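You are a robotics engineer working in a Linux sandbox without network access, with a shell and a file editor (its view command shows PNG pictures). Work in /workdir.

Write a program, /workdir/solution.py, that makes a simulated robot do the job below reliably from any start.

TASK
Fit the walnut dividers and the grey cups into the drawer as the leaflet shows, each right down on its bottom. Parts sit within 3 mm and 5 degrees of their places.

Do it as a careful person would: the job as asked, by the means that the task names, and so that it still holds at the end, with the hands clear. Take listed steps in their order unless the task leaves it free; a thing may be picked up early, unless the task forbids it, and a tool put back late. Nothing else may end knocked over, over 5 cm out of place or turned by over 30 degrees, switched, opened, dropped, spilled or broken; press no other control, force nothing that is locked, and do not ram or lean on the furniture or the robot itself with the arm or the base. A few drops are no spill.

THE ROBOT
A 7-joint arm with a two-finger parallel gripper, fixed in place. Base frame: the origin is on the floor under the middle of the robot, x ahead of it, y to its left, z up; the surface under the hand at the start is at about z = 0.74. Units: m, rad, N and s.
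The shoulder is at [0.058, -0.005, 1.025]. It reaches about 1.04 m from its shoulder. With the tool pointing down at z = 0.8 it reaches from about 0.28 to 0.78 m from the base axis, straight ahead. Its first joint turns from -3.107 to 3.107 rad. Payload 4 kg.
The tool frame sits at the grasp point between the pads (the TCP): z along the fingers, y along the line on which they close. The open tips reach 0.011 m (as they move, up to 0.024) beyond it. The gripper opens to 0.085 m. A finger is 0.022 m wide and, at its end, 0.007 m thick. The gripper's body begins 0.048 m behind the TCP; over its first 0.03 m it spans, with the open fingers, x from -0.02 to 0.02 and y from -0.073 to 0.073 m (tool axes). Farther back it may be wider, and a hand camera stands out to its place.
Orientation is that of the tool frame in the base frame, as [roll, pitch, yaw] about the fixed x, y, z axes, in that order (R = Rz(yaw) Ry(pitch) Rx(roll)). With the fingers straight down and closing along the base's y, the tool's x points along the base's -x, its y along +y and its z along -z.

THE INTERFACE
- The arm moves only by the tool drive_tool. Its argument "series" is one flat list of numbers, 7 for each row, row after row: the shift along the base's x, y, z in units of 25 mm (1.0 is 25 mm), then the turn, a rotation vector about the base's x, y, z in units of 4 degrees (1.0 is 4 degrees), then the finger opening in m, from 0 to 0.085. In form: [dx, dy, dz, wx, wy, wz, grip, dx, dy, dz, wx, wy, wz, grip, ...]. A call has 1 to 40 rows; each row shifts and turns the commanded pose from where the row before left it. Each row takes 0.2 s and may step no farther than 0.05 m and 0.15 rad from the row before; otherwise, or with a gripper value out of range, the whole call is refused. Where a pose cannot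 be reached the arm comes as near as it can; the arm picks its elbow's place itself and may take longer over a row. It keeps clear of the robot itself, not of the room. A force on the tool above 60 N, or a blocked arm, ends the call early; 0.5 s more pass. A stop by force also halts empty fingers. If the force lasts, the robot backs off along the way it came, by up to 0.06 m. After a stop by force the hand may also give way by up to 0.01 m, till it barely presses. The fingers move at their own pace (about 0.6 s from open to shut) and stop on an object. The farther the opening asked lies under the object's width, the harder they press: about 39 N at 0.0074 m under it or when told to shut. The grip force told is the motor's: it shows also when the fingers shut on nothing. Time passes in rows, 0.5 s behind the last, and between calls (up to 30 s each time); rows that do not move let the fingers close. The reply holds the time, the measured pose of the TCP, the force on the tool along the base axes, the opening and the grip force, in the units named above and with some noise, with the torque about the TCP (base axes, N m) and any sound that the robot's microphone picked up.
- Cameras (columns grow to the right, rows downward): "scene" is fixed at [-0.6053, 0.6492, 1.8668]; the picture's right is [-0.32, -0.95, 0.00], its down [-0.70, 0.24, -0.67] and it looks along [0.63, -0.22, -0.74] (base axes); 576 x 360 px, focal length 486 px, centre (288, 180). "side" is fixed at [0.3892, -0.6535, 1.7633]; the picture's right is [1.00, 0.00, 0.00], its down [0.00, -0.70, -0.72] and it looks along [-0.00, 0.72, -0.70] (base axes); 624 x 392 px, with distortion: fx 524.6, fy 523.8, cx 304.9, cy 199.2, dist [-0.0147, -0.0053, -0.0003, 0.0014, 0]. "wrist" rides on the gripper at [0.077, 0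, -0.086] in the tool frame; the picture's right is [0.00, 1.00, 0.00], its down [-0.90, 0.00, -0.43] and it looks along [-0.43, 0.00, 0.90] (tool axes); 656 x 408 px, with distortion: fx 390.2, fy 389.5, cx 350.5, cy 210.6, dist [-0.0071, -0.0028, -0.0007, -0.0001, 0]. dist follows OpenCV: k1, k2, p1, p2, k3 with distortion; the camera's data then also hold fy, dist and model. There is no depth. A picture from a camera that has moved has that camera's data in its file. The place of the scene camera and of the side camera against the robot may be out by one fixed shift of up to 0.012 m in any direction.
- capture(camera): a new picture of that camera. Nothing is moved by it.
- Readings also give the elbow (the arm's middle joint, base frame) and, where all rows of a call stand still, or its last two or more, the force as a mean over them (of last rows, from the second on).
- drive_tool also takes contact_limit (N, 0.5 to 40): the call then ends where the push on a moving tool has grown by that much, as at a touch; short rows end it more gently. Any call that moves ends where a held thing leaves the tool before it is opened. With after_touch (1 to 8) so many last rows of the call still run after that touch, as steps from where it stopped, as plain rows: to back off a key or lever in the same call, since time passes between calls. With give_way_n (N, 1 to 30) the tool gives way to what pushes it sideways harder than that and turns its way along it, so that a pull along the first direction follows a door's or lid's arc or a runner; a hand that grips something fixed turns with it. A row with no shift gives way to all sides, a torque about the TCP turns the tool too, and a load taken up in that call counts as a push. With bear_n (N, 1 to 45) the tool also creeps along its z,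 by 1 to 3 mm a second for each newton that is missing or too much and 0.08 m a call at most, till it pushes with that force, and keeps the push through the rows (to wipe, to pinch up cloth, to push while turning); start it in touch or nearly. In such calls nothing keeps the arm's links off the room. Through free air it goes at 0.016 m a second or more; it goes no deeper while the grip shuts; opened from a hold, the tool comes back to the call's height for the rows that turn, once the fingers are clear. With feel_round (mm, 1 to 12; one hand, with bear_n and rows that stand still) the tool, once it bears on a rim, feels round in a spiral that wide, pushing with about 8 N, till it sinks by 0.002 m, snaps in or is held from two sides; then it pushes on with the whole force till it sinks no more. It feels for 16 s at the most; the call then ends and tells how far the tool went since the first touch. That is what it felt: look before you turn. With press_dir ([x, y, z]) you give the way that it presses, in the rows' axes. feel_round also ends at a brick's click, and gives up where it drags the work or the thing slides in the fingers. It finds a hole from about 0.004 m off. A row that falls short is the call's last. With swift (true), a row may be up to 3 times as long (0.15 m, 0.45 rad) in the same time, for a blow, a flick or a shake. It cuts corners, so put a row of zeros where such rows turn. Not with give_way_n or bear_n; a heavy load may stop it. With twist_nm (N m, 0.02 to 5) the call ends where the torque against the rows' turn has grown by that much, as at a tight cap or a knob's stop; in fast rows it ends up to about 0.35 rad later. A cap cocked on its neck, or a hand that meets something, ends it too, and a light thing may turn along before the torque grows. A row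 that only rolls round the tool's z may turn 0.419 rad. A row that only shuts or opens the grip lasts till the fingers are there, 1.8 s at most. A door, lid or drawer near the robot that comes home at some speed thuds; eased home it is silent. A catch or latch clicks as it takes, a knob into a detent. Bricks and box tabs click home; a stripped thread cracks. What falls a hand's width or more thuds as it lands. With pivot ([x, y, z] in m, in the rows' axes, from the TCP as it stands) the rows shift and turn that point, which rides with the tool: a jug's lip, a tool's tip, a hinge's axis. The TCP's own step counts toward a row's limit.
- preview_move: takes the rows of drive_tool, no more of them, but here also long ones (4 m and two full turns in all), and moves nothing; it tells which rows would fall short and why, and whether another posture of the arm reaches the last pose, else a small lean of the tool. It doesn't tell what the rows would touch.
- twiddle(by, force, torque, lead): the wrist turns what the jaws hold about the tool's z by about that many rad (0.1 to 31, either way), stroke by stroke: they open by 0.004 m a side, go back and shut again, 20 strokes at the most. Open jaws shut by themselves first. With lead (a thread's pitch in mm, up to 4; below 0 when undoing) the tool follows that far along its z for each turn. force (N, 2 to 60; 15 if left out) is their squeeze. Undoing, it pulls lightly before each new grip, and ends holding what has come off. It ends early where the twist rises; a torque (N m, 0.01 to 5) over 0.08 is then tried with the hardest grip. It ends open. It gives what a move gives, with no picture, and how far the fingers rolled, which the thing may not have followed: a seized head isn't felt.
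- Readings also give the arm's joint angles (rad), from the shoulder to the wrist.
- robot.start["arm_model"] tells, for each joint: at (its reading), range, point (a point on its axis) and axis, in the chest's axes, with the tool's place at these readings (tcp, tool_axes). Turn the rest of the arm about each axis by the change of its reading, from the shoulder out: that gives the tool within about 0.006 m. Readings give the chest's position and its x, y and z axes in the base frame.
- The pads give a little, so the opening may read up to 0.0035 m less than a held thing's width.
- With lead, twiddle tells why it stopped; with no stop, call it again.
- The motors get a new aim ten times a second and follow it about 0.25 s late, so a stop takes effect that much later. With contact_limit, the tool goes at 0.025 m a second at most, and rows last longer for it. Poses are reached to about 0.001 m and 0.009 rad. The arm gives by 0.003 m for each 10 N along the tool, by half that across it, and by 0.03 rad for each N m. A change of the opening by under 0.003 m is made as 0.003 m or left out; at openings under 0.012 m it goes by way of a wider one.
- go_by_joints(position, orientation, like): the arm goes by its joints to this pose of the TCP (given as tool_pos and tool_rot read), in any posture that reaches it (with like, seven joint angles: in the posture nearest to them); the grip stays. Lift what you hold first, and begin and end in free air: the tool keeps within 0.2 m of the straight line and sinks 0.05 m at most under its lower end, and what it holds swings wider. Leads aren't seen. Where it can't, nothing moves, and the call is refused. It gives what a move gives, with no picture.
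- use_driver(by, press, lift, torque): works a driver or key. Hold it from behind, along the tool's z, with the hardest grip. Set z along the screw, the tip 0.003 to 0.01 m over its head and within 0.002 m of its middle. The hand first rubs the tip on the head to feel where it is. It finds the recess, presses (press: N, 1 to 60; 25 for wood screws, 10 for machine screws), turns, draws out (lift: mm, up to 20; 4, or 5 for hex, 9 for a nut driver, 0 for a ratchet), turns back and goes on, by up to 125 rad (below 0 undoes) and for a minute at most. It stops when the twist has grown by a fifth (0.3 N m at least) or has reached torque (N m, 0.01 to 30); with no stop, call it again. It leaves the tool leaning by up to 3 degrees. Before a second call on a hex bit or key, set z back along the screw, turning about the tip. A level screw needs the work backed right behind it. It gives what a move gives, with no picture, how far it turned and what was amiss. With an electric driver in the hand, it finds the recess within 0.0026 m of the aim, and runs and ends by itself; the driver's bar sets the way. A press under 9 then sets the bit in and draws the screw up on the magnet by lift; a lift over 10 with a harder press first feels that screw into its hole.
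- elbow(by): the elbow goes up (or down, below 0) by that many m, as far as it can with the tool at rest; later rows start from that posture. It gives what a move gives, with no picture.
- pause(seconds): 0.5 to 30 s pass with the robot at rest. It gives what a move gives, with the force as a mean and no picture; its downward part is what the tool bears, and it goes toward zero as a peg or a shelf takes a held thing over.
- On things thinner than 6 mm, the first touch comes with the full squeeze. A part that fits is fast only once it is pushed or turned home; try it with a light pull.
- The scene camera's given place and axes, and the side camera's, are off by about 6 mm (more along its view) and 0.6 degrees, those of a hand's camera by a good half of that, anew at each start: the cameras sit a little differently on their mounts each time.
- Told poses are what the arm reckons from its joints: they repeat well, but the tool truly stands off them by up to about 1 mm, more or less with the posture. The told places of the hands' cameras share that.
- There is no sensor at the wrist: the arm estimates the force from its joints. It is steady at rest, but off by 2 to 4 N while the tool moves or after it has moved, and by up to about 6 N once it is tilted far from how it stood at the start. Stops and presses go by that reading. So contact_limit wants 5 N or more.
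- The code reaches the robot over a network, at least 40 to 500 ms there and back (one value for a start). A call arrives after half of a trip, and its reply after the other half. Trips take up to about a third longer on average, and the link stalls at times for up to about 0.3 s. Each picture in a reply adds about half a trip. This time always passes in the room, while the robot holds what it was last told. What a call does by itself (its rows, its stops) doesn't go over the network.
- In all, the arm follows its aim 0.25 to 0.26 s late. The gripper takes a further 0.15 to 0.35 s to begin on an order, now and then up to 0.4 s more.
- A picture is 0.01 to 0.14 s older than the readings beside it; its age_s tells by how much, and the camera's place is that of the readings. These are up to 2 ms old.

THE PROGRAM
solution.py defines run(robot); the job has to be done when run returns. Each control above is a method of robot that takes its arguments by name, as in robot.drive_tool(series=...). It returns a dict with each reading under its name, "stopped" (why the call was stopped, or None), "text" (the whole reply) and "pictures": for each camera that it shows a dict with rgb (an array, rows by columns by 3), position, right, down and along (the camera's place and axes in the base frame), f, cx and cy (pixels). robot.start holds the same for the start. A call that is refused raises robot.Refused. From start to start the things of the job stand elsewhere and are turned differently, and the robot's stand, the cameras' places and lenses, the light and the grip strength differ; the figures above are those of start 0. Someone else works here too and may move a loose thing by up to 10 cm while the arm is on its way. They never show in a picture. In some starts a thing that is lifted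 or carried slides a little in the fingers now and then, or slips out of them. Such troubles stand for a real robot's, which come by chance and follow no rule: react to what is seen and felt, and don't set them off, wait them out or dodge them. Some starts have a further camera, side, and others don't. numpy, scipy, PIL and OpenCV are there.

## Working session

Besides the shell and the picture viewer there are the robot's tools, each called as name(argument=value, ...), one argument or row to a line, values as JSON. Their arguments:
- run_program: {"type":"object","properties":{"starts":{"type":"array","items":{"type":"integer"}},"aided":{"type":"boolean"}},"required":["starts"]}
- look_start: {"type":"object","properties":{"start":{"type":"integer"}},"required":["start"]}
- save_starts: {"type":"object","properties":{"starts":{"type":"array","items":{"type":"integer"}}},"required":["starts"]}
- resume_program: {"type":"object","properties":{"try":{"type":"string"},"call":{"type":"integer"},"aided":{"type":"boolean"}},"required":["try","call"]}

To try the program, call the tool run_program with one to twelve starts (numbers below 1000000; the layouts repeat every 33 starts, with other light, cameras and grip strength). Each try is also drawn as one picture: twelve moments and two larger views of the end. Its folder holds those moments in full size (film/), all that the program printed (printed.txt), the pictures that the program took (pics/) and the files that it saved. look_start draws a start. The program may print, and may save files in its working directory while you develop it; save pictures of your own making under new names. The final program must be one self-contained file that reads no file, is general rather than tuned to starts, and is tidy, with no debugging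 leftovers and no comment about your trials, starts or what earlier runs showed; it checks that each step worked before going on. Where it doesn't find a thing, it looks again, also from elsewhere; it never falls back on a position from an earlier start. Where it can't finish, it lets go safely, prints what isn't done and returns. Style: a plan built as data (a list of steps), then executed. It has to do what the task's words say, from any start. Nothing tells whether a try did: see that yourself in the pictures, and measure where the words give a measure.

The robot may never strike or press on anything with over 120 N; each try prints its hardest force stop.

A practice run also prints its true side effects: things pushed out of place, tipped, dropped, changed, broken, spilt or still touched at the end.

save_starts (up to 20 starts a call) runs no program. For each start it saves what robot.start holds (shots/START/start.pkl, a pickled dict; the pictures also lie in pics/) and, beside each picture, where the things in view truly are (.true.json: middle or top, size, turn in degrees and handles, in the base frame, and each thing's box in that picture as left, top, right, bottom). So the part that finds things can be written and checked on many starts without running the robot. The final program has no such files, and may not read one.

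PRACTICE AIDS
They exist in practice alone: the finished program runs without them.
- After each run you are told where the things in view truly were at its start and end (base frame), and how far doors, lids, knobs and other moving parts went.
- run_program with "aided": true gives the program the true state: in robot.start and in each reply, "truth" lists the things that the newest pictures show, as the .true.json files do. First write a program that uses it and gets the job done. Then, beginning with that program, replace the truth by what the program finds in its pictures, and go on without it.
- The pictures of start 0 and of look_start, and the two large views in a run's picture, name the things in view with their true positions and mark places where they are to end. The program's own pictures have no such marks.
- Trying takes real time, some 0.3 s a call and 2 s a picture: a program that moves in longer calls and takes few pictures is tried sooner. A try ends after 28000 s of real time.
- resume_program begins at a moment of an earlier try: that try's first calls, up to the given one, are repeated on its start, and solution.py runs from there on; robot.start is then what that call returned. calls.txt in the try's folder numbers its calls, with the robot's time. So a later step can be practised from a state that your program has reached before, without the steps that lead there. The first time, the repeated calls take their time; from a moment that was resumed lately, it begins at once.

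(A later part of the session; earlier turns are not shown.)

```bash
cd /workdir; cat src/p2_vision.py
```

```text
# ---------------------------------------------------------------------------------- pictures

def ramp(values, low, high):
    return np.clip((values - low) / (high - low), 0, 1).astype(np.float32)


def camera_pose(picture):
    T = pose(*picture["position"])
    T[:3, :3] = Rotation.from_matrix(np.c_[picture["right"], picture["down"], picture["along"]]).as_matrix()
    return T


class View:
    """A picture with its camera. For the hand camera, the fingers are masked out."""

    def __init__(self, picture, tool=None, mount=None, opening=None):
        self.image = cv2.GaussianBlur(np.asarray(picture["rgb"], np.float32), (0, 0), 0.7)
        self.camera = camera_pose(picture) if tool is None else tool @ mount
        self.focal = np.array([picture["f"], picture.get("fy", picture["f"])])
        self.centre = np.array([picture["cx"], picture["cy"]]) - 0.5
        self.lens = np.asarray(picture.get("dist", np.zeros(5)), float)
        self.tool, self.opening = tool, opening
        self.free = np.ones(self.image.shape[:2], np.uint8)
        if tool is not None:
            for box in finger_boxes(opening):
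                outline = cv2.convexHull(self.project(carry(tool, lattice(*box))).round().astype(np.int32))
                cv2.fillConvexPoly(self.free, outline, 0)
        self.free = cv2.erode(self.free, np.ones((9, 9), np.uint8), borderValue=0)

    def project(self, points):
        seen = carry(inv(self.camera), points)
        x, y = np.clip(seen[:, :2] / np.maximum(seen[:, 2:], MM), -2, 2).T
        k1, k2, p1, p2, k3 = self.lens
        r = np.minimum(x * x + y * y, 2)
        bend = 1 + r * (k1 + r * (k2 + r * k3))
        return self.centre + self.focal * np.c_[x * bend + 2 * p1 * x * y + p2 * (r + 2 * x * x),
                                                y * bend + 2 * p2 * x * y + p1 * (r + 2 * y * y)]

    def shows(self, points, bodies=()):
        """Which of the points are in the picture, behind neither a finger nor one of the bodies."""
        shown = self.read(self.free, points) > 0
        for solid, T in bodies:
            shown[shown] = ~solid.hides(carry(inv(T), self.camera[:3, 3]), carry(inv(T), points[shown]))
        return shown

    def read(self, layer, points):
        pixels = np.clip(self.project(points).round().astype(int), 0, np.array(layer.shape[1::-1]) - 1)
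        return layer[pixels[:, 1], pixels[:, 0]]

    def layer(self, name):
        """How much each pixel looks like walnut, pale wood or the dark inside of a cup: 0 to 1."""
        logs = np.log(self.image + 6)
        red, yellow, light = logs[..., 0] - logs[..., 1], logs[..., 1] - logs[..., 2], self.image[..., 1]
        grey = (abs(red) < 0.12) & (abs(yellow) < 0.1) & (light > 90)
        if grey.mean() > 0.05:
            red, yellow = red - np.median(red[grey]), yellow - np.median(yellow[grey])
            light = light / np.percentile(light[grey], 30)
        else:
            light = light / 160
        walnut = ramp(red - 0.45 * yellow, 0.05, 0.13) * ramp(yellow, 0.0, 0.08)
        if name == "walnut":
            return walnut
        if name == "walnut top":
            return walnut * ramp(light, -0.6, 0.8)
        if name == "pale":
            return ramp(yellow, 0.04, 0.12) * ramp(red, -0.04, 0.0) * (1 - walnut)
        return ramp(light, 0.75, 0.3) * ramp(red, 0.16, 0.08) * ramp(yellow, 0.2, 0.1)

    def edge_offsets(self, pixels, normals, reach):
        """How far along its normal the nearest clear edge is from each pixel, and its contrast."""
        steps = np.arange(-reach - 1, reach + 1.25, 0.5)
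        profile = 0
        for aside in (-1.5, 0, 1.5):
            at = (pixels + aside * normals[:, ::-1] * (1, -1))[:, None] + steps[:, None] * normals[:, None]
            profile = profile + cv2.remap(self.image, at.astype(np.float32), None, cv2.INTER_CUBIC,
                                          borderMode=cv2.BORDER_REPLICATE) / 3
        slope = norm(profile[:, 2:] - profile[:, :-2], axis=2)
        before, here, after, steps = slope[:, :-2], slope[:, 1:-1], slope[:, 2:], steps[2:-2]
        peaks = here * ((here >= before) & (here > after))
        best = np.arange(len(pixels)), (np.sqrt(peaks) * np.exp(-(steps / reach) ** 2)).argmax(1)
        fine = 0.25 * (before - after)[best] / np.minimum((before - 2 * here + after)[best], -1e-6)
        return steps[best[1]] + np.clip(fine, -0.5, 0.5), peaks[best]


# ---------------------------------------------------------------- fitting shapes to pictures

Fit = namedtuple("Fit", "pose match count information")


def outline(view, solid, T, others=()):
    """The visible edge points of a body, with their pixels, normals and edge numbers."""
    ends = view.project(carry(T, solid.edges.reshape(-1, 3))).reshape(-1, 2, 2)
    lengths = norm(ends[:, 1] - ends[:, 0], axis=1)
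    points, along, edge = solid.edge_points(np.clip(lengths / 3.5, 0, 30 + lengths / 10).astype(int))
    shown = view.shows(carry(T, points), [(solid, T), *others])
    points, along, edge = points[shown], along[shown], edge[shown]
    pixels = view.project(carry(T, points))
    ahead = view.project(carry(T, points + along * MM)) - pixels
    normals = ahead[:, ::-1] * (-1, 1) / np.maximum(norm(ahead, axis=1), 1e-9)[:, None]

    eye = carry(inv(T), view.camera[:3, 3])
    aside = np.cross(points - eye, along)
    aside *= 0.02 * MM / np.maximum(norm(aside, axis=1), 1e-9)[:, None]
    outer = ~(solid.hides(eye, eye + 3 * (points + aside - eye)) & solid.hides(eye, eye + 3 * (points - aside - eye)))
    clear = np.ones(len(points), bool)
    a, b = cKDTree(pixels).query_pairs(4, output_type="ndarray").T
    gaps = abs(((pixels[a] - pixels[b]) * normals[a]).sum(1))
    crowded = (edge[a] != edge[b]) & (abs((normals[a] * normals[b]).sum(1)) > 0.8) & (0.3 < gaps) & (gaps < 3)
    for one, other in ((a, b), (b, a)):
        clear[one[crowded & (outer[other] | ~outer[one])]] = False
    return points[clear], pixels[clear], normals[clear], edge[clear]


def fit(views, solid, guess, doubt, others=(), reaches=(6, 4, 3, 2, 2), start=None, pivot=np.eye(4)):
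    """Moves a body till its edges lie on the pictures' edges.

    doubt: how far the guess may be off along and about the axes of the body's pivot, in mm and degrees.
    The match is the share of the visible edges that have an edge of the picture on them.
    """
    prior = np.diag((np.array(doubt) * np.repeat([MM, DEG], 3)) ** -2.0)
    placed = lambda six: guess @ pivot @ twist(six) @ inv(pivot)
    six = np.zeros(6) if start is None else untwist(inv(guess @ pivot) @ start @ pivot)
    match, count, information = 0.0, 0, np.zeros((6, 6))
    for reach in reaches:
        slopes, gaps, weights, edges = [], [], [], []
        for number, view in enumerate(views):
            points, pixels, normals, edge = outline(view, solid, placed(six), others)
            if len(points):
                gap, contrast = view.edge_offsets(pixels, normals, reach)
                moved = [view.project(carry(placed(six + d), points)) for d in 1e-5 * np.eye(6)]
                slopes.append(np.stack([((m - pixels) * normals).sum(1) / 1e-5 for m in moved], 1))
                gaps.append(gap)
                weights.append(ramp(contrast, 2.5, 9))
                edges.append(edge + number * len(solid.edges))
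        if not slopes:
            return Fit(guess, 0.0, 0, information)
        slopes, gaps, weights, edges = map(np.concatenate, (slopes, gaps, weights, edges))
        members = np.unique(edges)[:, None] == edges
        both, step = np.c_[slopes, gaps], np.zeros(6)
        for width in np.array([1.5, 1, 0.7, 0.5, 0.5, 0.5]) * reach / 1.3:
            # Each point is off by its own noise, and each edge as a whole by its bevel and blur.
            trust = weights / (1 + ((gaps - slopes @ step) / width) ** 2) ** 2 / 0.5 ** 2
            sums = (members * trust) @ both
            normal = (both.T * trust) @ both - (sums.T / (members @ trust + 0.25 ** -2)) @ sums
            information = normal[:6, :6]
            step = np.linalg.solve(information + prior, normal[:6, 6] - prior @ six)
        six = six + step
        match = np.average((abs(gaps - slopes @ step) < 1) & (weights > 0.15), weights=np.bincount(edges)[edges] ** -0.5)
        count = len(gaps)
    return Fit(placed(six), float(match), count, information)


def search(views, solid, guess, doubt, others=(), span=6 * MM, pivot=np.eye(4)):
    """The best of several fits that start from places round the guess."""
    trials = [fit(views, solid, guess, doubt, others, (7, 5, 3), guess @ pose(x, y), pivot)
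              for x, y in lattice((0, -span, span), (0, -span, span))]
    return fit(views, solid, guess, doubt, others, (3, 2, 2), max(trials, key=lambda f: f.match).pose, pivot)


def calibrate(views, fits):
    """The correction to the camera's seat on the hand, and the drawer's pose, from the drawer seen from several sides."""
    def misfit(x):
        drawer = fits[0].pose @ twist(x[6:])
        terms = [x[:6] / np.repeat([5 * MM, 0.5 * DEG], 3), drawer[2, :2] / (0.05 * DEG),
                 [(drawer[2, 3] - TABLE_Z) / (0.7 * MM)]]
        for view, found in zip(views, fits):
            in_camera = inv(view.camera) @ found.pose
            own = inv(found.information + np.eye(6))
            move = np.stack([untwist(in_camera @ twist(d) @ inv(in_camera)) / 1e-6 for d in 1e-6 * np.eye(6)], 1)
            spread = move @ own @ move.T + np.diag(np.repeat([0.4 * MM, 0.05 * DEG], 3) ** 2)
            error = untwist(inv(view.camera @ twist(x[:6])) @ drawer @ inv(in_camera))
            terms.append(np.linalg.solve(np.linalg.cholesky(spread), error))
        return np.concatenate(terms)

    x = least_squares(misfit, np.zeros(12), x_scale=MM, loss="soft_l1", f_scale=2).x
    return twist(x[:6]), fits[0].pose @ twist(x[6:])


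# ----------------------------------------------------------------------- searching the table

class Chart:
    """A map of the table from above, on which several views are laid over each other."""

    def __init__(self, views, frame, xs, ys, cell):
        self.views, self.frame, self.cell = views, frame, cell
        self.xs, self.ys = np.arange(*xs, cell), np.arange(*ys, cell)

    def agreed(self, name, height, bodies=(), least=2):
        """The lowest value that any view has of each point at this height; 0 where too few views show it."""
        points = carry(self.frame, lattice(self.xs, self.ys, [height]))
        lowest, counts = np.ones(len(points), np.float32), np.zeros(len(points), int)
        for view in self.views:
            shown = view.shows(points, bodies)
            lowest[shown] = np.minimum(lowest[shown], view.read(view.layer(name), points[shown]))
            counts += shown
        return (lowest * (counts >= least)).reshape(len(self.xs), len(self.ys))

    def sample(self, layer, points):
        cells = (carry(inv(self.frame), points)[:, :2] - (self.xs[0], self.ys[0])) / self.cell
        return map_coordinates(layer, cells.T, order=1)

    def score(self, layer, patches, yaw):
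        """At each cell, the weighted sum of the layer's means over patches (weight, boxes in mm)."""
        half = int(max(np.hypot(*np.abs(np.reshape(b, (2, 2))).max(1)) for _, boxes in patches for b in boxes)
                   * MM / self.cell) + 1
        offsets = np.arange(-half, half + 1) * self.cell / MM
        x, y = carry(pose(yaw=-yaw), lattice(offsets, offsets, [0])).T[:2]
        soft = self.cell / MM
        kernel = 0
        for weight, boxes in patches:
            cover = sum(ramp(np.minimum.reduce([x - x0, x1 - x, y - y0, y1 - y]), -soft / 2, soft / 2)
                        for x0, x1, y0, y1 in boxes)
            kernel = kernel + weight * cover / cover.sum()
        return cv2.filter2D(layer, -1, kernel.reshape(len(offsets), -1), borderType=cv2.BORDER_CONSTANT)

    def peaks(self, terms, yaws, least, apart):
        """Score and pose of the places where the (layer, patches) terms add up best."""
        best, turn = np.full((len(self.xs), len(self.ys)), -9, np.float32), 0
        for yaw in yaws:
            total = sum(self.score(layer, patches, yaw) for layer, patches in terms)
            best, turn = np.maximum(best, total), np.where(total > best, yaw, turn)
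        found = []
        while best.max() > least and len(found) < 100:
            i, j = np.unravel_index(best.argmax(), best.shape)
            found.append((best[i, j], self.frame @ pose(self.xs[i], self.ys[j], 0, turn[i, j])))
            best[np.hypot(self.xs[:, None] - self.xs[i], self.ys - self.ys[j]) < apart] = -9
        return found


def frame_boxes(x, y, width):
    """The four sides of a rectangle's border, from its inner half-sizes."""
    return [(-x, x, y, y + width), (-x, x, -y - width, -y), (x, x + width, -y, y), (-x - width, -x, -y, y)]


def spot_drawer(views):
    """Score and rough pose of the best match for a pale rim with a walnut front, or None."""
    chart = Chart(views, pose(z=TABLE_Z), (-0.3, 1.0), (-0.9, 0.9), 5 * MM)
    rim = [(1, frame_boxes(195, 99, 12)), (-1, [(-140, 140, -45, 45)]), (-0.5, frame_boxes(213, 117, 10))]
    front = [(0.7, [(207, 226, -120, 120)]), (-0.3, [(232, 245, -120, 120)])]
    terms = [(chart.agreed("pale", WALL, least=1), rim), (chart.agreed("walnut", FRONT - 5 * MM, least=1), front)]
    found = chart.peaks(terms, np.arange(0, 360, 3) * DEG, 0.5, 2.0)
    return found[0] if found else None


def trace(chart, layer, T, least):
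    """Pose and length of the straight strip of a layer that runs through about this pose."""
    along, strips = np.arange(-200, 201) * 2 * MM, []
    for turn in np.arange(-7, 7.1, 0.5) * DEG:
        line = T @ pose(yaw=turn)
        profile = chart.sample(layer, carry(line, lattice(along, (-MM, MM), [0]))).reshape(-1, 2).mean(1)
        pieces, _ = label(binary_closing(profile > least, np.ones(7)))
        piece = (pieces == pieces[200]) & (pieces > 0)
        if piece.any():
            strips.append((profile[piece].sum(), line @ pose(along[piece].mean()), np.ptp(along[piece])))
    return max(strips, key=lambda strip: strip[0], default=(0, T, 0))[1:]


def notches_ahead(views, T):
    """A long divider's pose with x toward its notches: they are dark where its grooves leave a bright web."""
    def brightness(way):
        points = carry(way, lattice((65, 67, 131, 133), (-1, 0, 1), (44,)) * MM)
        return np.concatenate([v.read(v.image, points)[v.shows(points), 1] for v in views]).mean()

    return min(T, T @ pose(yaw=np.pi), key=brightness)


def spot_parts(views, drawer):
    """The dividers and cups that stand on the table round the drawer."""
    chart = Chart(views, drawer, (-0.7, 0.64), (-0.22, 0.4), 2 * MM)
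    outside = (abs(chart.xs[:, None] - 0.012) > 0.224) | (abs(chart.ys) > 0.114 + 0.018 * (chart.xs[:, None] > 0.19))
    tops, hollows = chart.agreed("walnut top", 8 * MM + PLATE) * outside, chart.agreed("dark", 56 * MM) * outside
    ridge = [(1, [(-28, 28, -2, 2)]), (-1, [(-28, 28, 8, 12), (-28, 28, -12, -8)])]
    square = [(1, [(-24, 24, -24, 24)]), (-1, frame_boxes(30, 30, 6))]
    rough = [Part("cup", T) for _, T in chart.peaks([(hollows, square)], np.arange(0, 90, 3) * DEG, 0.45, 0.05)]
    for score, T in chart.peaks([(tops, ridge)], np.arange(0, 180, 5) * DEG, 0.12, 0.025):
        if all(KINDS[p.kind].solid.distance(carry(inv(p.pose), T[None, :3, 3] + [0, 0, 0.02])) > 0.012 for p in rough):
            T, length = trace(chart, tops, T, 0.3 * score)
            rough += [Part(name, raised(T, kind.foot)) for name, kind in KINDS.items()
                      if name != "cup" and abs(length - np.ptp(kind.solid.bounds[0])) < 20 * MM]
    found = []
    for part in rough:
        solid = KINDS[part.kind].solid
        others = [(DRAWER, drawer)] + [(KINDS[p.kind].solid, p.pose) for p in rough if p is not part]
        corners = carry(part.pose, lattice(*solid.bounds))
        near = sorted(views, key=lambda v: norm(v.camera[:3, 3] - part.pose[:3, 3]) - v.shows(corners).sum())[:3]
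        best = fit(near, solid, part.pose, (4, 3, 0.5, 0.2, 0.2, 3), others, (5, 4, 3, 2, 2))
        if best.match > (0.35 if part.kind == "cup" else 0.6):
            found.append(Part(part.kind, notches_ahead(near, best.pose) if part.kind == "long divider" else best.pose))
    return found
```

```bash
cd /workdir; cat src/p3_arm.py
```

```text
# ----------------------------------------------------------------------------------- the arm

class Trouble(Exception):
    """A step did not work."""


def azimuth(T):
    return np.arctan2(*(T[:2, 3] - SHOULDER[:2])[::-1])


def heading(T):
    """The tool's turn about the vertical, whatever its lean."""
    _, _, z, w = Rotation.from_matrix((T @ inv(FINGERS_DOWN))[:3, :3]).as_quat()
    return 2 * np.arctan2(z, w)


def roll(T):
    """About what the last joint reads at this pose."""
    return wrap(heading(T) - azimuth(T))


def stretch(T):
    """From the shoulder to the wrist at this pose of the tool."""
    return norm(carry(T, [0, 0, -WRIST_TO_TCP]) - SHOULDER)


def leaned(T, about, angle):
    """The pose turned about a point, so that the wrist comes toward the robot."""
    side = azimuth(pose(*about))
    return pose(*about, side) @ pitched(-angle) @ inv(pose(*about, side)) @ T


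def within_reach(T, about, limit=0.72):
    """The pose, leaned about a point no more than the arm's length asks for."""
    options = [leaned(T, about, angle) for angle in np.arange(0, 60, 0.5) * DEG]
    return next((o for o in options if stretch(o) <= limit), min(options, key=stretch))


def between(a, b, share):
    T = np.eye(4)
    T[:3, :3] = twist(untwist(b @ inv(a)) * share)[:3, :3] @ a[:3, :3]
    T[:3, 3] = a[:3, 3] + share * (b[:3, 3] - a[:3, 3])
    return T


def difference(a, b):
    """The shift and the turn, in the base's axes, that lead from pose a to pose b."""
    return np.r_[b[:3, 3] - a[:3, 3], untwist(b @ inv(a))[3:]]


def rows_for(a, b, step):
    change = difference(a, b)
    return int(np.ceil(max(norm(change[:3]) / step, norm(change[3:]) / 0.13, 1e-6)))


class Arm:
    """Moves the tool to poses, and keeps track of the pose that the arm was last told."""

    def __init__(self, robot):
        self.robot = robot
        self.read(robot.start)
        self.aim, self.grip = self.tool, WIDE_OPEN
        self.mount = inv(self.tool) @ camera_pose(robot.start["pictures"]["wrist"])

    def read(self, reply):
        self.tool = pose(*reply["tool_pos"])
        self.tool[:3, :3] = Rotation.from_euler("xyz", reply["tool_rot"]).as_matrix()
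        self.force, self.torque = np.array(reply["wrist_force"]), np.array(reply["torque"])
        self.opening, self.joints = reply["opening"], reply["joint angles"]
        self.stopped = reply["stopped"]

    def drive(self, poses, **options):
        """One row for each pose. Tells whether all of them ran."""
        swings = 0
        while poses:
            way = [self.aim] + poses[:40]
            series = [float(v) for a, b in zip(way, way[1:])
                      for v in (*difference(a, b) / np.repeat([25 * MM, 4 * DEG], 3), self.grip)]
            self.read(self.robot.drive_tool(series=series, **options))
            if not self.stopped:
                self.aim, poses = way[-1], poses[40:]
                continue
            row = int(np.clip(int((re.findall(r"row (\d+)", self.stopped) or [1])[0]), 1, len(way) - 1))
            self.aim = self.tool
            if "row's line" in self.stopped:
                line, gone = way[row][:3, 3] - way[row - 1][:3, 3], self.tool[:3, 3] - way[row - 1][:3, 3]
                self.aim = between(way[row - 1], way[row], np.clip(gone @ line / (line @ line + 1e-12), 0, 1))
                self.aim[2, 3] = self.tool[2, 3]
            if "robot's body" not in self.stopped or swings == 4:
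                return False
            swings += 1
            self.move_elbow(-0.04 if self.joints[2] * self.joints[0] < 0 else 0.1)
            poses = self.rows_to(way[row], 0.02) + poses[row:]
        return True

    def glide(self, poses):
        """Drives through free air and comes to rest."""
        if not self.drive(poses + poses[-1:]):
            raise Trouble(f"the arm was stopped on its way: {self.stopped}")

    def anchor(self):
        """Tells the arm its aim as a whole pose, since stops leave the sum of the rows in doubt."""
        angles = Rotation.from_matrix(self.aim[:3, :3]).as_euler("xyz")
        self.read(self.robot.go_by_joints(position=self.aim[:3, 3].tolist(), orientation=angles.tolist(), like=self.joints))

    def move_elbow(self, by):
        self.read(self.robot.elbow(by=by))
        self.aim = self.tool

    def rows_to(self, target, step):
        count = rows_for(self.aim, target, step)
        return [between(self.aim, target, (n + 1) / count) for n in range(count)]

    def line(self, target, step=0.025, rest=0, **options):
        return self.drive(self.rows_to(target, step) + [target] * rest, **options)

        self.grip = opening
        self.drive([self.aim] * 2)

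    def travel(self, target, height=0.0, step=0.04):
        """Rises to the height, swings round the robot without winding up the wrist, and comes down."""
        ends = [raised(T, max(0, height - T[2, 3])) for T in (self.aim, target)]
        ends = [T if stretch(T) < 0.728 else within_reach(T, T[:3, 3], 0.728) for T in ends]
        rolls = [self.joints[6] + wrap(roll(ends[0]) - self.joints[6]), roll(ends[1])]
        polar = np.array([[azimuth(T), norm(T[:2, 3] - SHOULDER[:2]), T[2, 3], r] for T, r in zip(ends, rolls)])
        leans = [pose(yaw=-heading(T)) @ T for T in ends]
        fine = [between(self.aim, ends[0], s) for s in np.linspace(0, 1, 20)]
        for share in np.linspace(0, 1, 200):
            side, radius, z, turn = polar[0] + share * (polar[1] - polar[0])
            T = pose(yaw=side + turn) @ between(*leans, share)
            T[:3, 3] = SHOULDER[0] + radius * np.cos(side), SHOULDER[1] + radius * np.sin(side), z
            fine.append(T)
        fine += [between(ends[1], target, s) for s in np.linspace(0, 1, 20)]
        changes = np.array([difference(a, b) for a, b in zip(fine, fine[1:])])
        way = np.r_[0, np.cumsum(np.maximum(norm(changes[:, :3], axis=1) / step, norm(changes[:, 3:], axis=1) / 0.14))]
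        count = int(way[-1]) + 3
        speeds = np.minimum.reduce([np.ones(count), np.arange(1, count + 1) / 3, np.arange(count, 0, -1) / 3])
        marks = np.interp(np.cumsum(speeds) / speeds.sum() * way[-1], way, np.arange(len(fine)))
        poses = [between(fine[int(m)], fine[min(int(m) + 1, len(fine) - 1)], m % 1) for m in marks[:-1]]
        self.glide(poses + [target])

    def viewpoint(self, point, distance, like, up=8 * DEG):
        """The tool's pose, turned like the given one, for a picture that has the point so far up."""
        T = pose(*-like[:3, 3]) @ like
        T[:3, 3] = point - carry(T @ self.mount, distance * np.array([0, -np.sin(up), np.cos(up)]))
        return within_reach(T, point, 0.70)

    def look(self):
        return View(self.robot.capture(camera="wrist")["pictures"]["wrist"], self.tool, self.mount, self.opening)
```

```bash
cd /workdir; cat src/p4_job.py
```

```text
# -------------------------------------------------------------------------- choosing a grasp

Grasp = namedtuple("Grasp", "part tool turn")       # turn: of the part in its place, degrees


def seat_of(step, turn=0):
    return pose(step.x * MM, step.y * MM, FLOOR, (step.turn + turn) * DEG)


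def jaws(kind):
    """The openings for going round a part, holding it and letting it go."""
    width = np.ptp(KINDS[kind].solid.bounds[1])
    return (width + 0.016, width - 0.003, width + 0.006) if kind == "cup" else (width + 0.008, 0.0, width + 0.008)


def grip_on(kind, side, tilt, bite):
    """The tool's pose in the part's frame, with the camera toward one side and tilted up on it."""
    solid = KINDS[kind].solid
    tips = solid.bounds[2, 1] - bite * MM + 11 * MM * abs(np.sin(tilt))
    return (pose(z=tips, yaw=side * DEG) @ pitched(-tilt) @ FINGERS_DOWN
            @ pose(z=-tip_reach(np.ptp(solid.bounds[1]))))


def clearance(tool, opening, bodies):
    points = carry(tool, hand_points(opening))
    return min([solid.distance(carry(inv(T), points)) for solid, T in bodies
                if solid.distance(carry(inv(T), tool[None, :3, 3])) < 0.15], default=1.0)


def choose_grasp(step, parts, drawer, filled, among):
    """The most upright grasp, on one of the parts, that has reach and room at both of its places."""
    kind, options = KINDS[step.kind], []
    for part in among:
        for side in (0, 90, 180, 270) if step.kind == "cup" else (0, 180):
            for tilt, bite in lattice(np.arange(-20, 51, 2) * DEG, kind.bites):
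                grip = grip_on(step.kind, side, tilt, bite)
                tool = part.pose @ grip
                short = max(0, stretch(raised(tool, 20 * MM)) - 0.724)
                if short > 25 * MM or abs(roll(tool)) > 150 * DEG:
                    continue
                for turn in kind.turns:
                    placed = drawer @ seat_of(step, turn) @ grip
                    if 0.3 < stretch(placed) and stretch(raised(placed, 0.1)) < 0.724 and abs(roll(placed)) < 150 * DEG:
                        cost = (abs(tilt) + max(0, -tilt) + short / (1 * MM) * 3 * DEG + 0.2 * stretch(tool)
                                + 0.03 * (abs(roll(tool)) + abs(roll(placed))) + 0.2 * DEG * (25 - bite) ** 1.5)
                        options.append((cost, part, tool, turn, placed))
    wide, _, free = jaws(step.kind)
    for _, part, tool, turn, placed in sorted(options, key=lambda option: option[0]):
        bodies = [(filled, drawer)] + [(KINDS[p.kind].solid, p.pose) for p in parts if p is not part]
        if clearance(placed, free, [(filled, drawer)]) > 2 * MM and clearance(tool, wide, bodies) > 2.5 * MM:
            return Grasp(part, tool, turn)
    raise Trouble(f"no {step.kind} is within reach")


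# ----------------------------------------------------------------------------------- the job

STRAIGHT_DOWN = 17 * DEG    # the tool's tilt at which the camera looks straight down
CARRY = 0.91                # a height of the TCP at which a held part clears the drawer
GENTLE = 7                  # N
SURVEY = [(-0.28, -0.06), (-0.45, -0.06), (-0.45, 0.18), (-0.3, 0.18), (-0.08, 0.18), (0.16, 0.18),
          (0.38, 0.18), (0.42, -0.06), (0.26, -0.06)]
# Where to try next if a part does not go in: mm away from the end that was held up, and mm across.
OFFSETS = [(0, 0), (0.7, 0), (0.3, 0.8), (0.3, -0.8), (1.5, 0), (0.7, 1.5), (0.7, -1.5)]
RUB = [(0, 0), (1, 0), (1, 1), (0, 1), (-1, 1), (-1, 0), (-1, -1), (0, -1), (1, -1), (0, 0),
       (-1, 1), (-1, -1), (0, 0), (1, 1), (0, 0)]


class Load:
    """A part in the fingers. It may slide in them, and it swivels easily about their tips."""

    TIPS = pose(z=0.02)

    def __init__(self, part, held, turn):
        self.kind, self.home, self.turn = part.kind, part.pose, turn
        self.solid = KINDS[part.kind].solid
        self.half = self.solid.bounds[0, 1]
        self.held = self.seen = held        # in the tool frame: as reckoned, and as the last picture had it

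    def change(self, view, slide, others=()):
        """How the part has moved about the finger tips since the last picture."""
        guess, pivot = view.tool @ self.seen, inv(self.seen) @ self.TIPS
        fits = {angle: fit([view], self.solid, guess, (slide, 1, slide, 0.1, 8, 0.4), others, (7, 5, 3, 2, 2),
                           guess @ pivot @ pitched(angle * DEG) @ inv(pivot), pivot) for angle in (0, -4, 4, -8, 8)}
        found = fits[max(fits, key=lambda angle: fits[angle].match + 0.1 * (angle == 0))]
        self.seen = inv(view.tool) @ found.pose
        change = untwist(inv(guess @ pivot) @ found.pose @ pivot)
        note("   hand", found.match, found.count, change / U)
        return change, found.match

    def move(self, change):
        self.held = self.TIPS @ twist(change) @ inv(self.TIPS) @ self.held

    def check(self, view):
        """Makes sure that the part sits as it was taken. The grasp tells its depth and pitch better than a picture."""
        change, match = self.change(view, 3)
        if match < 0.4 or abs(change[0] + change[2] / 2) > 2.5 * MM or abs(change[2]) > 5 * MM or abs(change[4]) > 3.5 * DEG:
            self.move(change)
            raise Trouble(f"the {self.kind} has slid in the fingers")
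        self.move(change * (0, 1, 0, 0, 0, 1))


def ledges(step):
    """The heights of a part's bottom at which it has to slip into grooves, notches or a cell."""
    if step.kind == "long divider":
        return [WALL]
    if step.kind == "crossbar":
        return [WALL, FLOOR + PLATE / 2]
    return [WALL, FLOOR + PLATE] if step.y or step.kind == "cup" else [FLOOR + PLATE]


class Insertion:
    """Lowers the part in hand into its place, ledge by ledge."""

    def __init__(self, job, step):
        self.job, self.arm, self.load = job, job.arm, job.load
        self.seat, self.ledges = seat_of(step, job.load.turn), ledges(step)
        self.margin = 2.5 * MM + self.load.half * DEG       # above a ledge, the part is clear of it
        self.depth = 3 * MM + self.load.half * 3 * DEG      # below it, an end that is held up shows
        self.grip, self.shift = self.load.held, np.zeros(2)
        self.inward = -np.sign(step.y) * self.seat[1, :2] * (step.kind == "short divider")

    def at(self, height, aside=(0, 0), yaw=0):
        """The tool's pose that has the part's bottom at this height over the table."""
        return self.job.drawer @ self.seat @ pose(*(self.shift + aside), height - FLOOR, yaw) @ inv(self.grip)

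    def offset(self):
        return untwist(inv(self.job.drawer @ self.seat) @ self.arm.tool @ self.load.held)

    def ends(self):
        bottom = [(-self.load.half, 0, 0), (self.load.half, 0, 0)]
        return carry(inv(self.job.drawer) @ self.arm.tool @ self.load.held, bottom)[:, 2]

    def height(self):
        return self.ends().mean()

    def see_drawer(self, view):
        found = fit([view], self.job.filled, self.job.drawer, (2, 2, 0.5, 0.05, 0.05, 0.3),
                    [(self.load.solid, view.tool @ self.load.seen)], pivot=pose(*self.seat[:2, 3], WALL))
        note("   drawer", found.match, untwist(inv(self.job.drawer @ self.seat) @ found.pose @ self.seat) / U, "ends", self.ends() / MM, true_part(self.arm.tool @ self.load.held))
        if found.match > 0.55:
            self.job.drawer = found.pose
        return found.match > 0.55

    def approach(self):
        for _ in range(3):
            self.arm.travel(self.at(FRONT + self.margin + 3 * MM), CARRY)
            view = self.arm.look()
            self.load.check(view)
            if self.see_drawer(view):
                return
            self.job.find_drawer()
        raise Trouble("the drawer is not where it was")

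    def line_up(self, height):
        self.grip = self.load.held
        self.arm.glide(self.arm.rows_to(self.at(height), 0.015))
        note("   anchor", difference(self.arm.aim, self.arm.tool) / U)
        self.arm.anchor()
        for kick in (1.2, -1.5, 1.8, -2.1, 2.4, -2.7):
            off = self.offset()
            note("   settle", off / U)
            if abs(off[5]) * self.load.half < 0.4 * MM:
                break
            self.arm.glide([self.at(height, yaw=kick * DEG), self.at(height)])

    def push(self, ledge):
        """Down past a ledge. Once one end is in, a long part swings a little so that the other finds its groove."""
        start = min(ledge + self.margin, self.height())
        rows = self.arm.rows_to(self.at(start), 5 * MM)
        rows += [self.at(height) for height in np.linspace(start, ledge - 3 * MM, 5)[1:]]
        for n, height in enumerate(np.arange(ledge - 4 * MM, ledge - self.depth, -MM)):
            rows.append(self.at(height, yaw=(1, 0, -1, 0)[n % 4] * DEG * (self.load.half > 0.05)))
        ok = self.arm.drive(rows + [self.at(ledge - self.depth)], contact_limit=GENTLE)
        note("  push", ledge / MM, self.shift / MM, ok, self.offset() / U, self.arm.force)
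        if ledge != self.ledges[0] and abs(self.height() - ledge) < 3 * MM:
            pressed = self.height() - 3 * MM
            self.arm.drive([self.at(pressed, 1.5 * MM * np.array(aside)) for aside in RUB])
            note("  rub", pressed / MM, self.offset() / U, self.arm.force)
            if self.height() < pressed + MM:
                ok = self.arm.line(self.at(ledge - self.depth), 1.5 * MM, contact_limit=GENTLE)
                note("  push on", ok, self.offset() / U, self.arm.force)

    def sink(self):
        rows = self.arm.rows_to(self.at(min(FLOOR + 4 * MM, self.height())), 4 * MM)
        ok = self.arm.drive(rows + [self.at(FLOOR + h * MM) for h in (2.5, 1, 0, -1, -2, -3)], contact_limit=GENTLE)
        note("  sink", self.shift / MM, ok, self.offset() / U, self.arm.force)

    def see_load(self):
        view = self.arm.look()
        change, _ = self.load.change(view, 0.3, [(self.job.filled, self.job.drawer)])
        self.load.move(change * (0, 0, 0, 0, 1, 0))
        self.see_drawer(view)

    def clear(self, ledge):
        """Gets both ends past a ledge, or down on the floor."""
        first, held_up = ledge == self.ledges[0], 0
        base = 0.6 * MM * self.inward if first else self.shift
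        for away, across in OFFSETS:
            self.shift = base + np.array([-held_up * away, across]) * MM
            if first:
                self.line_up(ledge + self.margin)
            if ledge == FLOOR:
                self.sink()
                if self.height() < FLOOR + 1.5 * MM:
                    return
            else:
                self.push(ledge)
            self.see_load()
            if ledge > FLOOR and self.ends().max() < ledge - self.depth / 2 - 0.5 * MM:
                self.shift = self.shift - 0.6 * MM * self.inward * first
                return
            slope = np.diff(self.ends())[0]
            held_up = np.sign(slope) * (abs(slope) > self.depth / 2)
            swivel = abs(untwist(inv(self.grip) @ self.load.held)[4])
            note("  FAILED", ledge / MM, "swivel", swivel / DEG, "held up", held_up)
            if first:
                self.arm.line(raised(self.arm.aim, ledge + self.margin - self.ends().min()), 6 * MM)
            elif swivel > 4 * DEG:
                break
            else:
                self.arm.line(raised(self.arm.aim, 4 * MM))
        raise Trouble(f"the {self.load.kind} does not go in")

    def run(self):
        self.approach()
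        for ledge in self.ledges + [FLOOR]:
            self.clear(ledge)


class Job:
    def __init__(self, robot):
        self.robot, self.arm = robot, Arm(robot)
        self.drawer, self.filled, self.parts, self.load = None, DRAWER, [], None

    def look_at(self, frame, x, y, distance, facing=90, tilt=STRAIGHT_DOWN):
        """A picture of the point x, y of a frame on the table."""
        like = pose(yaw=yaw_of(frame) + facing * DEG) @ pitched(-tilt) @ FINGERS_DOWN
        self.arm.travel(self.arm.viewpoint(carry(frame, [x, y, 0.05]), distance, like), CARRY)
        return self.arm.look()

    def find_drawer(self):
        rough = self.drawer
        if rough is None:
            rough = spot_drawer([View(self.robot.start["pictures"]["scene"])])[1]
        view = self.look_at(rough, 0, 0, 0.42)
        rough = spot_drawer([view])[1]
        found = fit([view], self.filled, rough, (10, 10, 5, 0.5, 0.5, 3), reaches=(10, 8, 6, 4, 3, 2))
        note("drawer", found.match, untwist(found.pose) / MM)
        self.drawer = found.pose
        return view, found

    def calibrate(self, view, first):
        views, fits = [view], [first]
        for x, y, facing in [(0.1, 0, 90), (0.1, 0, 180), (-0.1, 0, 90), (-0.1, 0, 0)]:
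            views.append(self.look_at(first.pose, x, y, 0.24, facing, 0))
            fits.append(search(views[-1:], DRAWER, first.pose, (8, 8, 5, 0.5, 0.5, 1), span=8 * MM))
            if abs(self.arm.joints[2]) > 0.4:
                self.arm.move_elbow(0.2)
        correction, self.drawer = calibrate(views, fits)
        self.arm.mount = self.arm.mount @ correction
        note("calib", [(round(float(f.match), 2), f.count) for f in fits], untwist(correction) / U, untwist(self.drawer) / MM)

    def survey(self):
        self.parts = spot_parts([self.look_at(self.drawer, x, y, 0.40) for x, y in SURVEY], self.drawer)
        note("survey", len(self.parts), [(p.kind[:2], *(carry(inv(self.drawer), p.pose[:3, 3])[:2] / MM).round().astype(int).tolist()) for p in self.parts])

    def bodies(self, without=None):
        return [(self.filled, self.drawer)] + [(KINDS[p.kind].solid, p.pose) for p in self.parts if p is not without]

    def pick(self, step):
        arm, solid = self.arm, KINDS[step.kind].solid
        grasp = choose_grasp(step, self.parts, self.drawer, self.filled, [p for p in self.parts if p.kind == step.kind])
        part = grasp.part
        arm.grip = WIDE_OPEN
        half = solid.bounds[0, 1]
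        end = carry(part.pose, [0, 0, solid.bounds[2, 1]]) + half * grasp.tool[:3, 0] * (1, 1, 0)
        arm.travel(arm.viewpoint(end, 0.14 + 0.7 * half, grasp.tool, 21 * DEG), CARRY)
        view = arm.look()
        found = search([view], solid, part.pose, (5, 5, 0.3, 0.1, 0.1, 4), self.bodies(part), span=4 * MM)
        note(step, "tilt", np.degrees(np.arccos(-grasp.tool[2, 2])), "roll", roll(grasp.tool) / DEG, "seen", found.match, found.count, untwist(inv(part.pose) @ found.pose) / U, np.array(arm.joints))
        if found.match < (0.45 if step.kind == "cup" else 0.65):
            raise Trouble(f"the {step.kind} is not where it was")
        grip = inv(part.pose) @ grasp.tool
        tool = found.pose @ grip
        tips = carry(tool, [0, 0, 0.02])
        over = lambda height: within_reach(raised(tool, height), tips + [0, 0, height], 0.73)
        arm.grip, tight, _ = jaws(step.kind)
        arm.travel(over(36 * MM))
        if not arm.line(over(0), 0.005, contact_limit=10):
            raise Trouble(f"the fingers met something beside the {step.kind}")
        arm.set_grip(tight)
        note("shut", arm.opening / MM, difference(tool, arm.tool) / U, arm.force, _rec[-1][2]["grasp_force"])
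        if abs(arm.opening - np.ptp(solid.bounds[1])) > 3.5 * MM:
            raise Trouble(f"the fingers did not close on the {step.kind}")
        off = untwist(inv(grip) @ inv(found.pose) @ arm.tool)
        self.parts = [p for p in self.parts if p is not part]
        self.load = Load(Part(step.kind, found.pose), inv(grip @ twist(off * [1, 0, 1, 0, 1, 0])), grasp.turn)
        if not arm.drive([over(h * MM) for h in (2, 5, 10, 16, 24, 36, 50, 60)]):
            raise Trouble(f"the {step.kind} did not come up: {arm.stopped}")

    def let_go(self):
        """Opens the fingers a little, unless they are empty, and draws them up."""
        if self.load:
            self.arm.set_grip(jaws(self.load.kind)[2])
        self.load = None
        self.arm.line(raised(self.arm.aim, 0.05))

    def put_back(self):
        """Stands the part in hand where it was taken from."""
        arm, load = self.arm, self.load
        arm.line(raised(arm.aim, max(0, CARRY - arm.aim[2, 3])), 6 * MM)
        over = lambda height, across=0: within_reach(
            load.home @ pose(0, across * MM, height) @ inv(load.held), carry(load.home, [0, 0, height + 0.02]), 0.73)
        arm.travel(over(45 * MM), CARRY)
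        for across in (0, 1, -1, 2, -2):
            arm.glide(arm.rows_to(over(26 * MM, across), 0.01))
            arm.line(over(-6 * MM, across), 2.5 * MM, contact_limit=GENTLE)
            height = (inv(load.home) @ arm.tool @ load.held)[2, 3]
            note("put back", across, height / MM, arm.force)
            if height < 7 * MM or load.kind == "cup":
                break
        self.parts.append(Part(load.kind, load.home))
        self.let_go()

    def check(self, step, seat):
        view = self.arm.look()
        solid = KINDS[step.kind].solid
        found = fit([view], solid, self.drawer @ seat, (1, 1, 3, 0.3, 2, 0.3), [(self.filled, self.drawer)])
        note("  seated", found.match, found.count, untwist(inv(self.drawer @ seat) @ found.pose) / U, true_part(self.drawer @ seat))

    def fit_part(self, step):
        for attempt in range(6):
            try:
                self.pick(step)
                insertion = Insertion(self, step)
                insertion.run()
            except Trouble as trouble:
                note("TROUBLE", trouble)
                if self.load and self.arm.opening < np.ptp(self.load.solid.bounds[1]) - 4 * MM:
                    self.arm.look(); self.robot.capture(camera="scene"); self.arm.grip = WIDE_OPEN; self.arm.line(raised(self.arm.aim, 0.1)); self.arm.look()
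                    raise
                if self.load:
                    self.put_back()
                else:
                    self.let_go()
                    self.arm.grip = WIDE_OPEN
                    self.find_drawer()
                    self.survey()
                continue
            self.let_go()
            self.check(step, insertion.seat)
            self.filled = self.filled.joined(KINDS[step.kind].solid, insertion.seat)
            return
        raise Trouble("gave up")


U = np.repeat([MM, DEG], 3)


def run(robot):
    job = Job(robot)
    job.calibrate(*job.find_drawer())
    job.survey()
    for step in PLAN:
        mark(job)
        job.fit_part(step)
    job.arm.grip = WIDE_OPEN
    job.look_at(job.drawer, 0, 0, 0.36)
```

```bash
cd /workdir/dev; cat rec.py build.py ed.py resume.py lg.sh sm.sh show.py common.py; ls ../runs
```

```text
# ---- development only
import pickle as _pk, os as _os, time as _time, traceback as _tb
np.set_printoptions(precision=2, suppress=True, linewidth=220)
_log = open("log.txt", "w"); _rec = []; _pics = [0]
def note(*a):
    print("#%d p%d" % (len(_rec), _pics[0]), *[round(float(x), 2) if isinstance(x, (float, np.floating)) else x for x in a], file=_log, flush=True)
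class _Recorder:
    def __init__(s, r): s.r = r; s.start = r.start; s.Refused = r.Refused
    def __getattr__(s, n):
        def call(**k):
            rep = getattr(s.r, n)(**k); keep = dict(rep)
            if rep.get("pictures"):
                _pics[0] += 1
                keep["pictures"] = {c: {**p, "rgb": cv2.imencode(".png", np.asarray(p["rgb"], np.uint8))[1]} for c, p in rep["pictures"].items()}
            _rec.append((n, k, keep))
            if rep.get("stopped") or "sound" in rep["text"] or "hear" in rep["text"]: note("  !!", n, (rep["stopped"] or "").split(";")[0][:90], [l for l in rep["text"].split("\n") if "sound" in l or "hear" in l])
            return rep
        return call
_run = run
def run(robot):
    t = _time.time()
    try: _run(_Recorder(robot))
    except BaseException as e: note("CRASH", repr(e), _tb.format_exc().split("\n")[-4:-2]); print(_tb.format_exc())
    finally:
        note("real", _time.time() - t, "cpu", _time.process_time())
        _pk.dump((robot.start, _rec), open("rec.pkl", "wb"))
_marks = []
def mark(job):
    st = {k: v for k, v in job.__dict__.items() if k not in ("robot", "arm", "filled", "parts")}
    st["parts"] = [tuple(p) for p in job.parts]
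    _marks.append((_base[0] + len(_rec), st, {k: v for k, v in job.arm.__dict__.items() if k != "robot"}))
    _pk.dump(_marks, open("marks.pkl", "wb")); note("MARK", _base[1] + len(_marks) - 1, "call", _marks[-1][0], "t", _rec and [r[2]["t"] for r in _rec if "t" in r[2]][-1])
_base = [0, 0]

def true_part(T):
    tr = _rec[-1][2].get("truth")
    if not tr: return ""
    c = carry(T, [0, 0, 0.022]); t = min(tr, key=lambda t: norm(c - t["centre"]))
    return "TRUE %s d=%s tilt %s z %s" % (t["name"][:5], (carry(inv(T), t["centre"]) - [0, 0, 0.022]).round(4) * 1000, t["tilt"], np.array(t["foot_top_z"]) * 1000 - 740)
import sys,glob
src=''.join(open(f).read() for f in sorted(glob.glob('/workdir/src/p[0-9]_*.py')))
open('/workdir/dev/sol.py','w').write(src)
if len(sys.argv)>1:
    extra=''.join(open('/workdir/dev/'+f).read() for f in sys.argv[1:] if f!='final')
    open('/workdir/solution.py','w').write(src+extra)
def sub(p,*pairs):
    p=__import__('glob').glob('/workdir/src/%s*'%p)[0] if not p.startswith('/') else p
    s=open(p).read()
    for a,b in pairs:
        assert s.count(a)==1,(a,s.count(a))
        s=s.replace(a,b)
    open(p,'w').write(s)
def between(p,a,b,new):
    p=__import__('glob').glob('/workdir/src/%s*'%p)[0]
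    s=open(p).read(); assert s.count(a)==1,(a,s.count(a)); i=s.index(a); j=s.index(b,i) if b else len(s)
    open(p,'w').write(s[:i]+new+s[j:])
# usage: resume.py RUN MARK [LAST] -> solution.py that goes on from that mark
import sys,glob,pickle,base64,subprocess
d=glob.glob('/workdir/runs/%s*'%sys.argv[1])[0]; marks=pickle.load(open(d+'/marks.pkl','rb')); k=int(sys.argv[2]); last=int(sys.argv[3]) if len(sys.argv)>3 else 13
first=int([l for l in open(d+'/log.txt') if 'MARK' in l][0].split()[3]); m=marks[k-first]
src=''.join(open(f).read() for f in sorted(glob.glob('/workdir/src/p[0-9]_*.py')))
src+='''

def run(robot):
    import base64
    call, st, arm = _pk.loads(base64.b64decode(%r)); _base[:] = call, %d
    job = Job.__new__(Job); job.robot = robot; job.__dict__.update(st); job.parts = [Part(*p) for p in st["parts"]]
    job.arm = Arm.__new__(Arm); job.arm.__dict__.update(arm); job.arm.robot = robot
    job.filled = DRAWER; job.load = None
    for step in PLAN[:%d]: job.filled = job.filled.joined(KINDS[step.kind].solid, seat_of(step))
    for step in PLAN[%d:%d]:
        mark(job)
        job.fit_part(step)
    job.arm.grip = WIDE_OPEN
    job.look_at(job.drawer, 0, 0, 0.36)
'''%(base64.b64encode(pickle.dumps(m)),k,k,k,last)
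open('/workdir/solution.py','w').write(src+''.join(open('/workdir/dev/'+f).read() for f in sys.argv[4:]+['rec.py'])); print('try',d.split('/')[-1],'call',m[0])
#!/bin/bash
# compact log of a run
cat /workdir/runs/$1*/log.txt | grep -v -e ' up ' -e ' down ' -e ' open ' -e 'as much as was' -e '^  ' | sed 's/  */ /g; s/\[ /[/g; s/ \]/]/g; s/Step(panel=., kind=//' | cut -c1-${2:-170}
#!/bin/bash
# one-paragraph summary of each run folder
for d in /workdir/runs/$1*; do echo "== $(basename $d) pushes $(grep -c ' push [0-9]' $d/log.txt) sinks $(grep -c ' sink' $d/log.txt) rubs $(grep -c ' rub' $d/log.txt) last $(grep MARK $d/log.txt | tail -1 | cut -d' ' -f3-) $(grep real $d/log.txt | cut -d' ' -f3-)"; grep -e TROUBLE -e CRASH -e 'put back' -e '!!' $d/log.txt | grep -v 'as much as was asked \[\]' | cut -c1-${2:-200}; grep survey $d/log.txt | cut -d' ' -f1-4 | tr '\n' ' '; echo; done
import sys; sys.path.insert(0,'/workdir/dev')
from common import *
d=glob.glob('/workdir/runs/%s*'%sys.argv[1])[0]; want=[int(a) for a in sys.argv[2:]]
st,rec=record(d); ims=[]; k=0
for n,kw,rep in rec:
    if rep.get('pictures'):
        k+=1
        if k in want:
            im=cv2.imdecode(list(rep['pictures'].values())[0]['rgb'],1).copy(); cv2.putText(im,'p%d'%k,(5,20),0,0.7,(255,0,0),2); ims.append(im)
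save('show',sheet(ims,min(2,len(ims))))
import pickle, json, glob, numpy as np, cv2
def load(s): return pickle.load(open(f'/workdir/shots/{s}/start.pkl','rb'))
def truth(s):
    out=[]
    for f in sorted(glob.glob(f'/workdir/shots/{s}/pics/*.true.json')):
        for t in json.load(open(f))['things']:
            if not any(t['name']==o['name'] and t['centre']==o['centre'] for o in out): out.append(t)
    return out
def save(name,rgb): cv2.imwrite(f'/workdir/v/{name}.png',np.ascontiguousarray(rgb[...,::-1]))
def sheet(ims,cols):
    h=max(i.shape[0] for i in ims); w=max(i.shape[1] for i in ims)
    rows=(len(ims)+cols-1)//cols
    S=np.zeros((rows*h,cols*w,3),np.uint8)
    for k,i in enumerate(ims):
        S[k//cols*h:k//cols*h+i.shape[0],k%cols*w:k%cols*w+i.shape[1]]=i
    return S
np.set_printoptions(precision=2,suppress=True,linewidth=200)
def draw(view,items,k=1.5,mask=False):
    import sol
    im=np.clip(view.image,0,255).astype(np.uint8)
    if mask: im[view.free==0,1]=im[view.free==0,1]//2+100
    im=cv2.resize(im,None,fx=k,fy=k,interpolation=cv2.INTER_CUBIC)
    for i,(so,T) in enumerate(items):
        for u in sol.outline(view,so,T,items[:i]+items[i+1:])[1]: cv2.circle(im,tuple(np.round(((u+.5)*k-.5)*16).astype(int)),10,(0,0,255),-1,cv2.LINE_AA,4)
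    return im
def record(run):
    d=glob.glob('/workdir/runs/%03d_*'%run)[0] if isinstance(run,int) else run
    st,rec=pickle.load(open(d+'/rec.pkl','rb'))
    return st,rec
def views(run,mount,only=None):
    import sol
    from scipy.spatial.transform import Rotation
    st,rec=record(run); last=st; out=[]
    for i,(n,k,rep) in enumerate(rec):
        if 'tool_pos' in rep: last=rep
        if rep.get('pictures'):
            if only is not None and len(out)+1 not in only: out.append(None); continue
            c,p=list(rep['pictures'].items())[0]; p={**p,'rgb':cv2.imdecode(p['rgb'],1)}
            T=sol.pose(*last['tool_pos']); T[:3,:3]=Rotation.from_euler('xyz',last['tool_rot']).as_matrix()
            v=sol.View(p,T,mount,last['opening']) if c=='wrist' else sol.View(p); v.rgb=p['rgb']; v.call=i+1; v.truth=rep.get('truth'); out.append(v)
    return out
002_start1
004_start4
005_start4
006_start4
007_start4
008_start15
008_start16
008_start19
008_start2
008_start20
008_start7
009_start16
010_start16
011_start16
012_start4
013_start4
014_start4
015_start4
016_start4
017_start4
018_start4
019_start4
020_start4
021_start0
021_start19
021_start2
021_start5
022_start2
023_start2
024_start1
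024_start10
024_start11
024_start12
024_start13
024_start14
024_start2
024_start3
024_start6
024_start7
024_start8
024_start9
```

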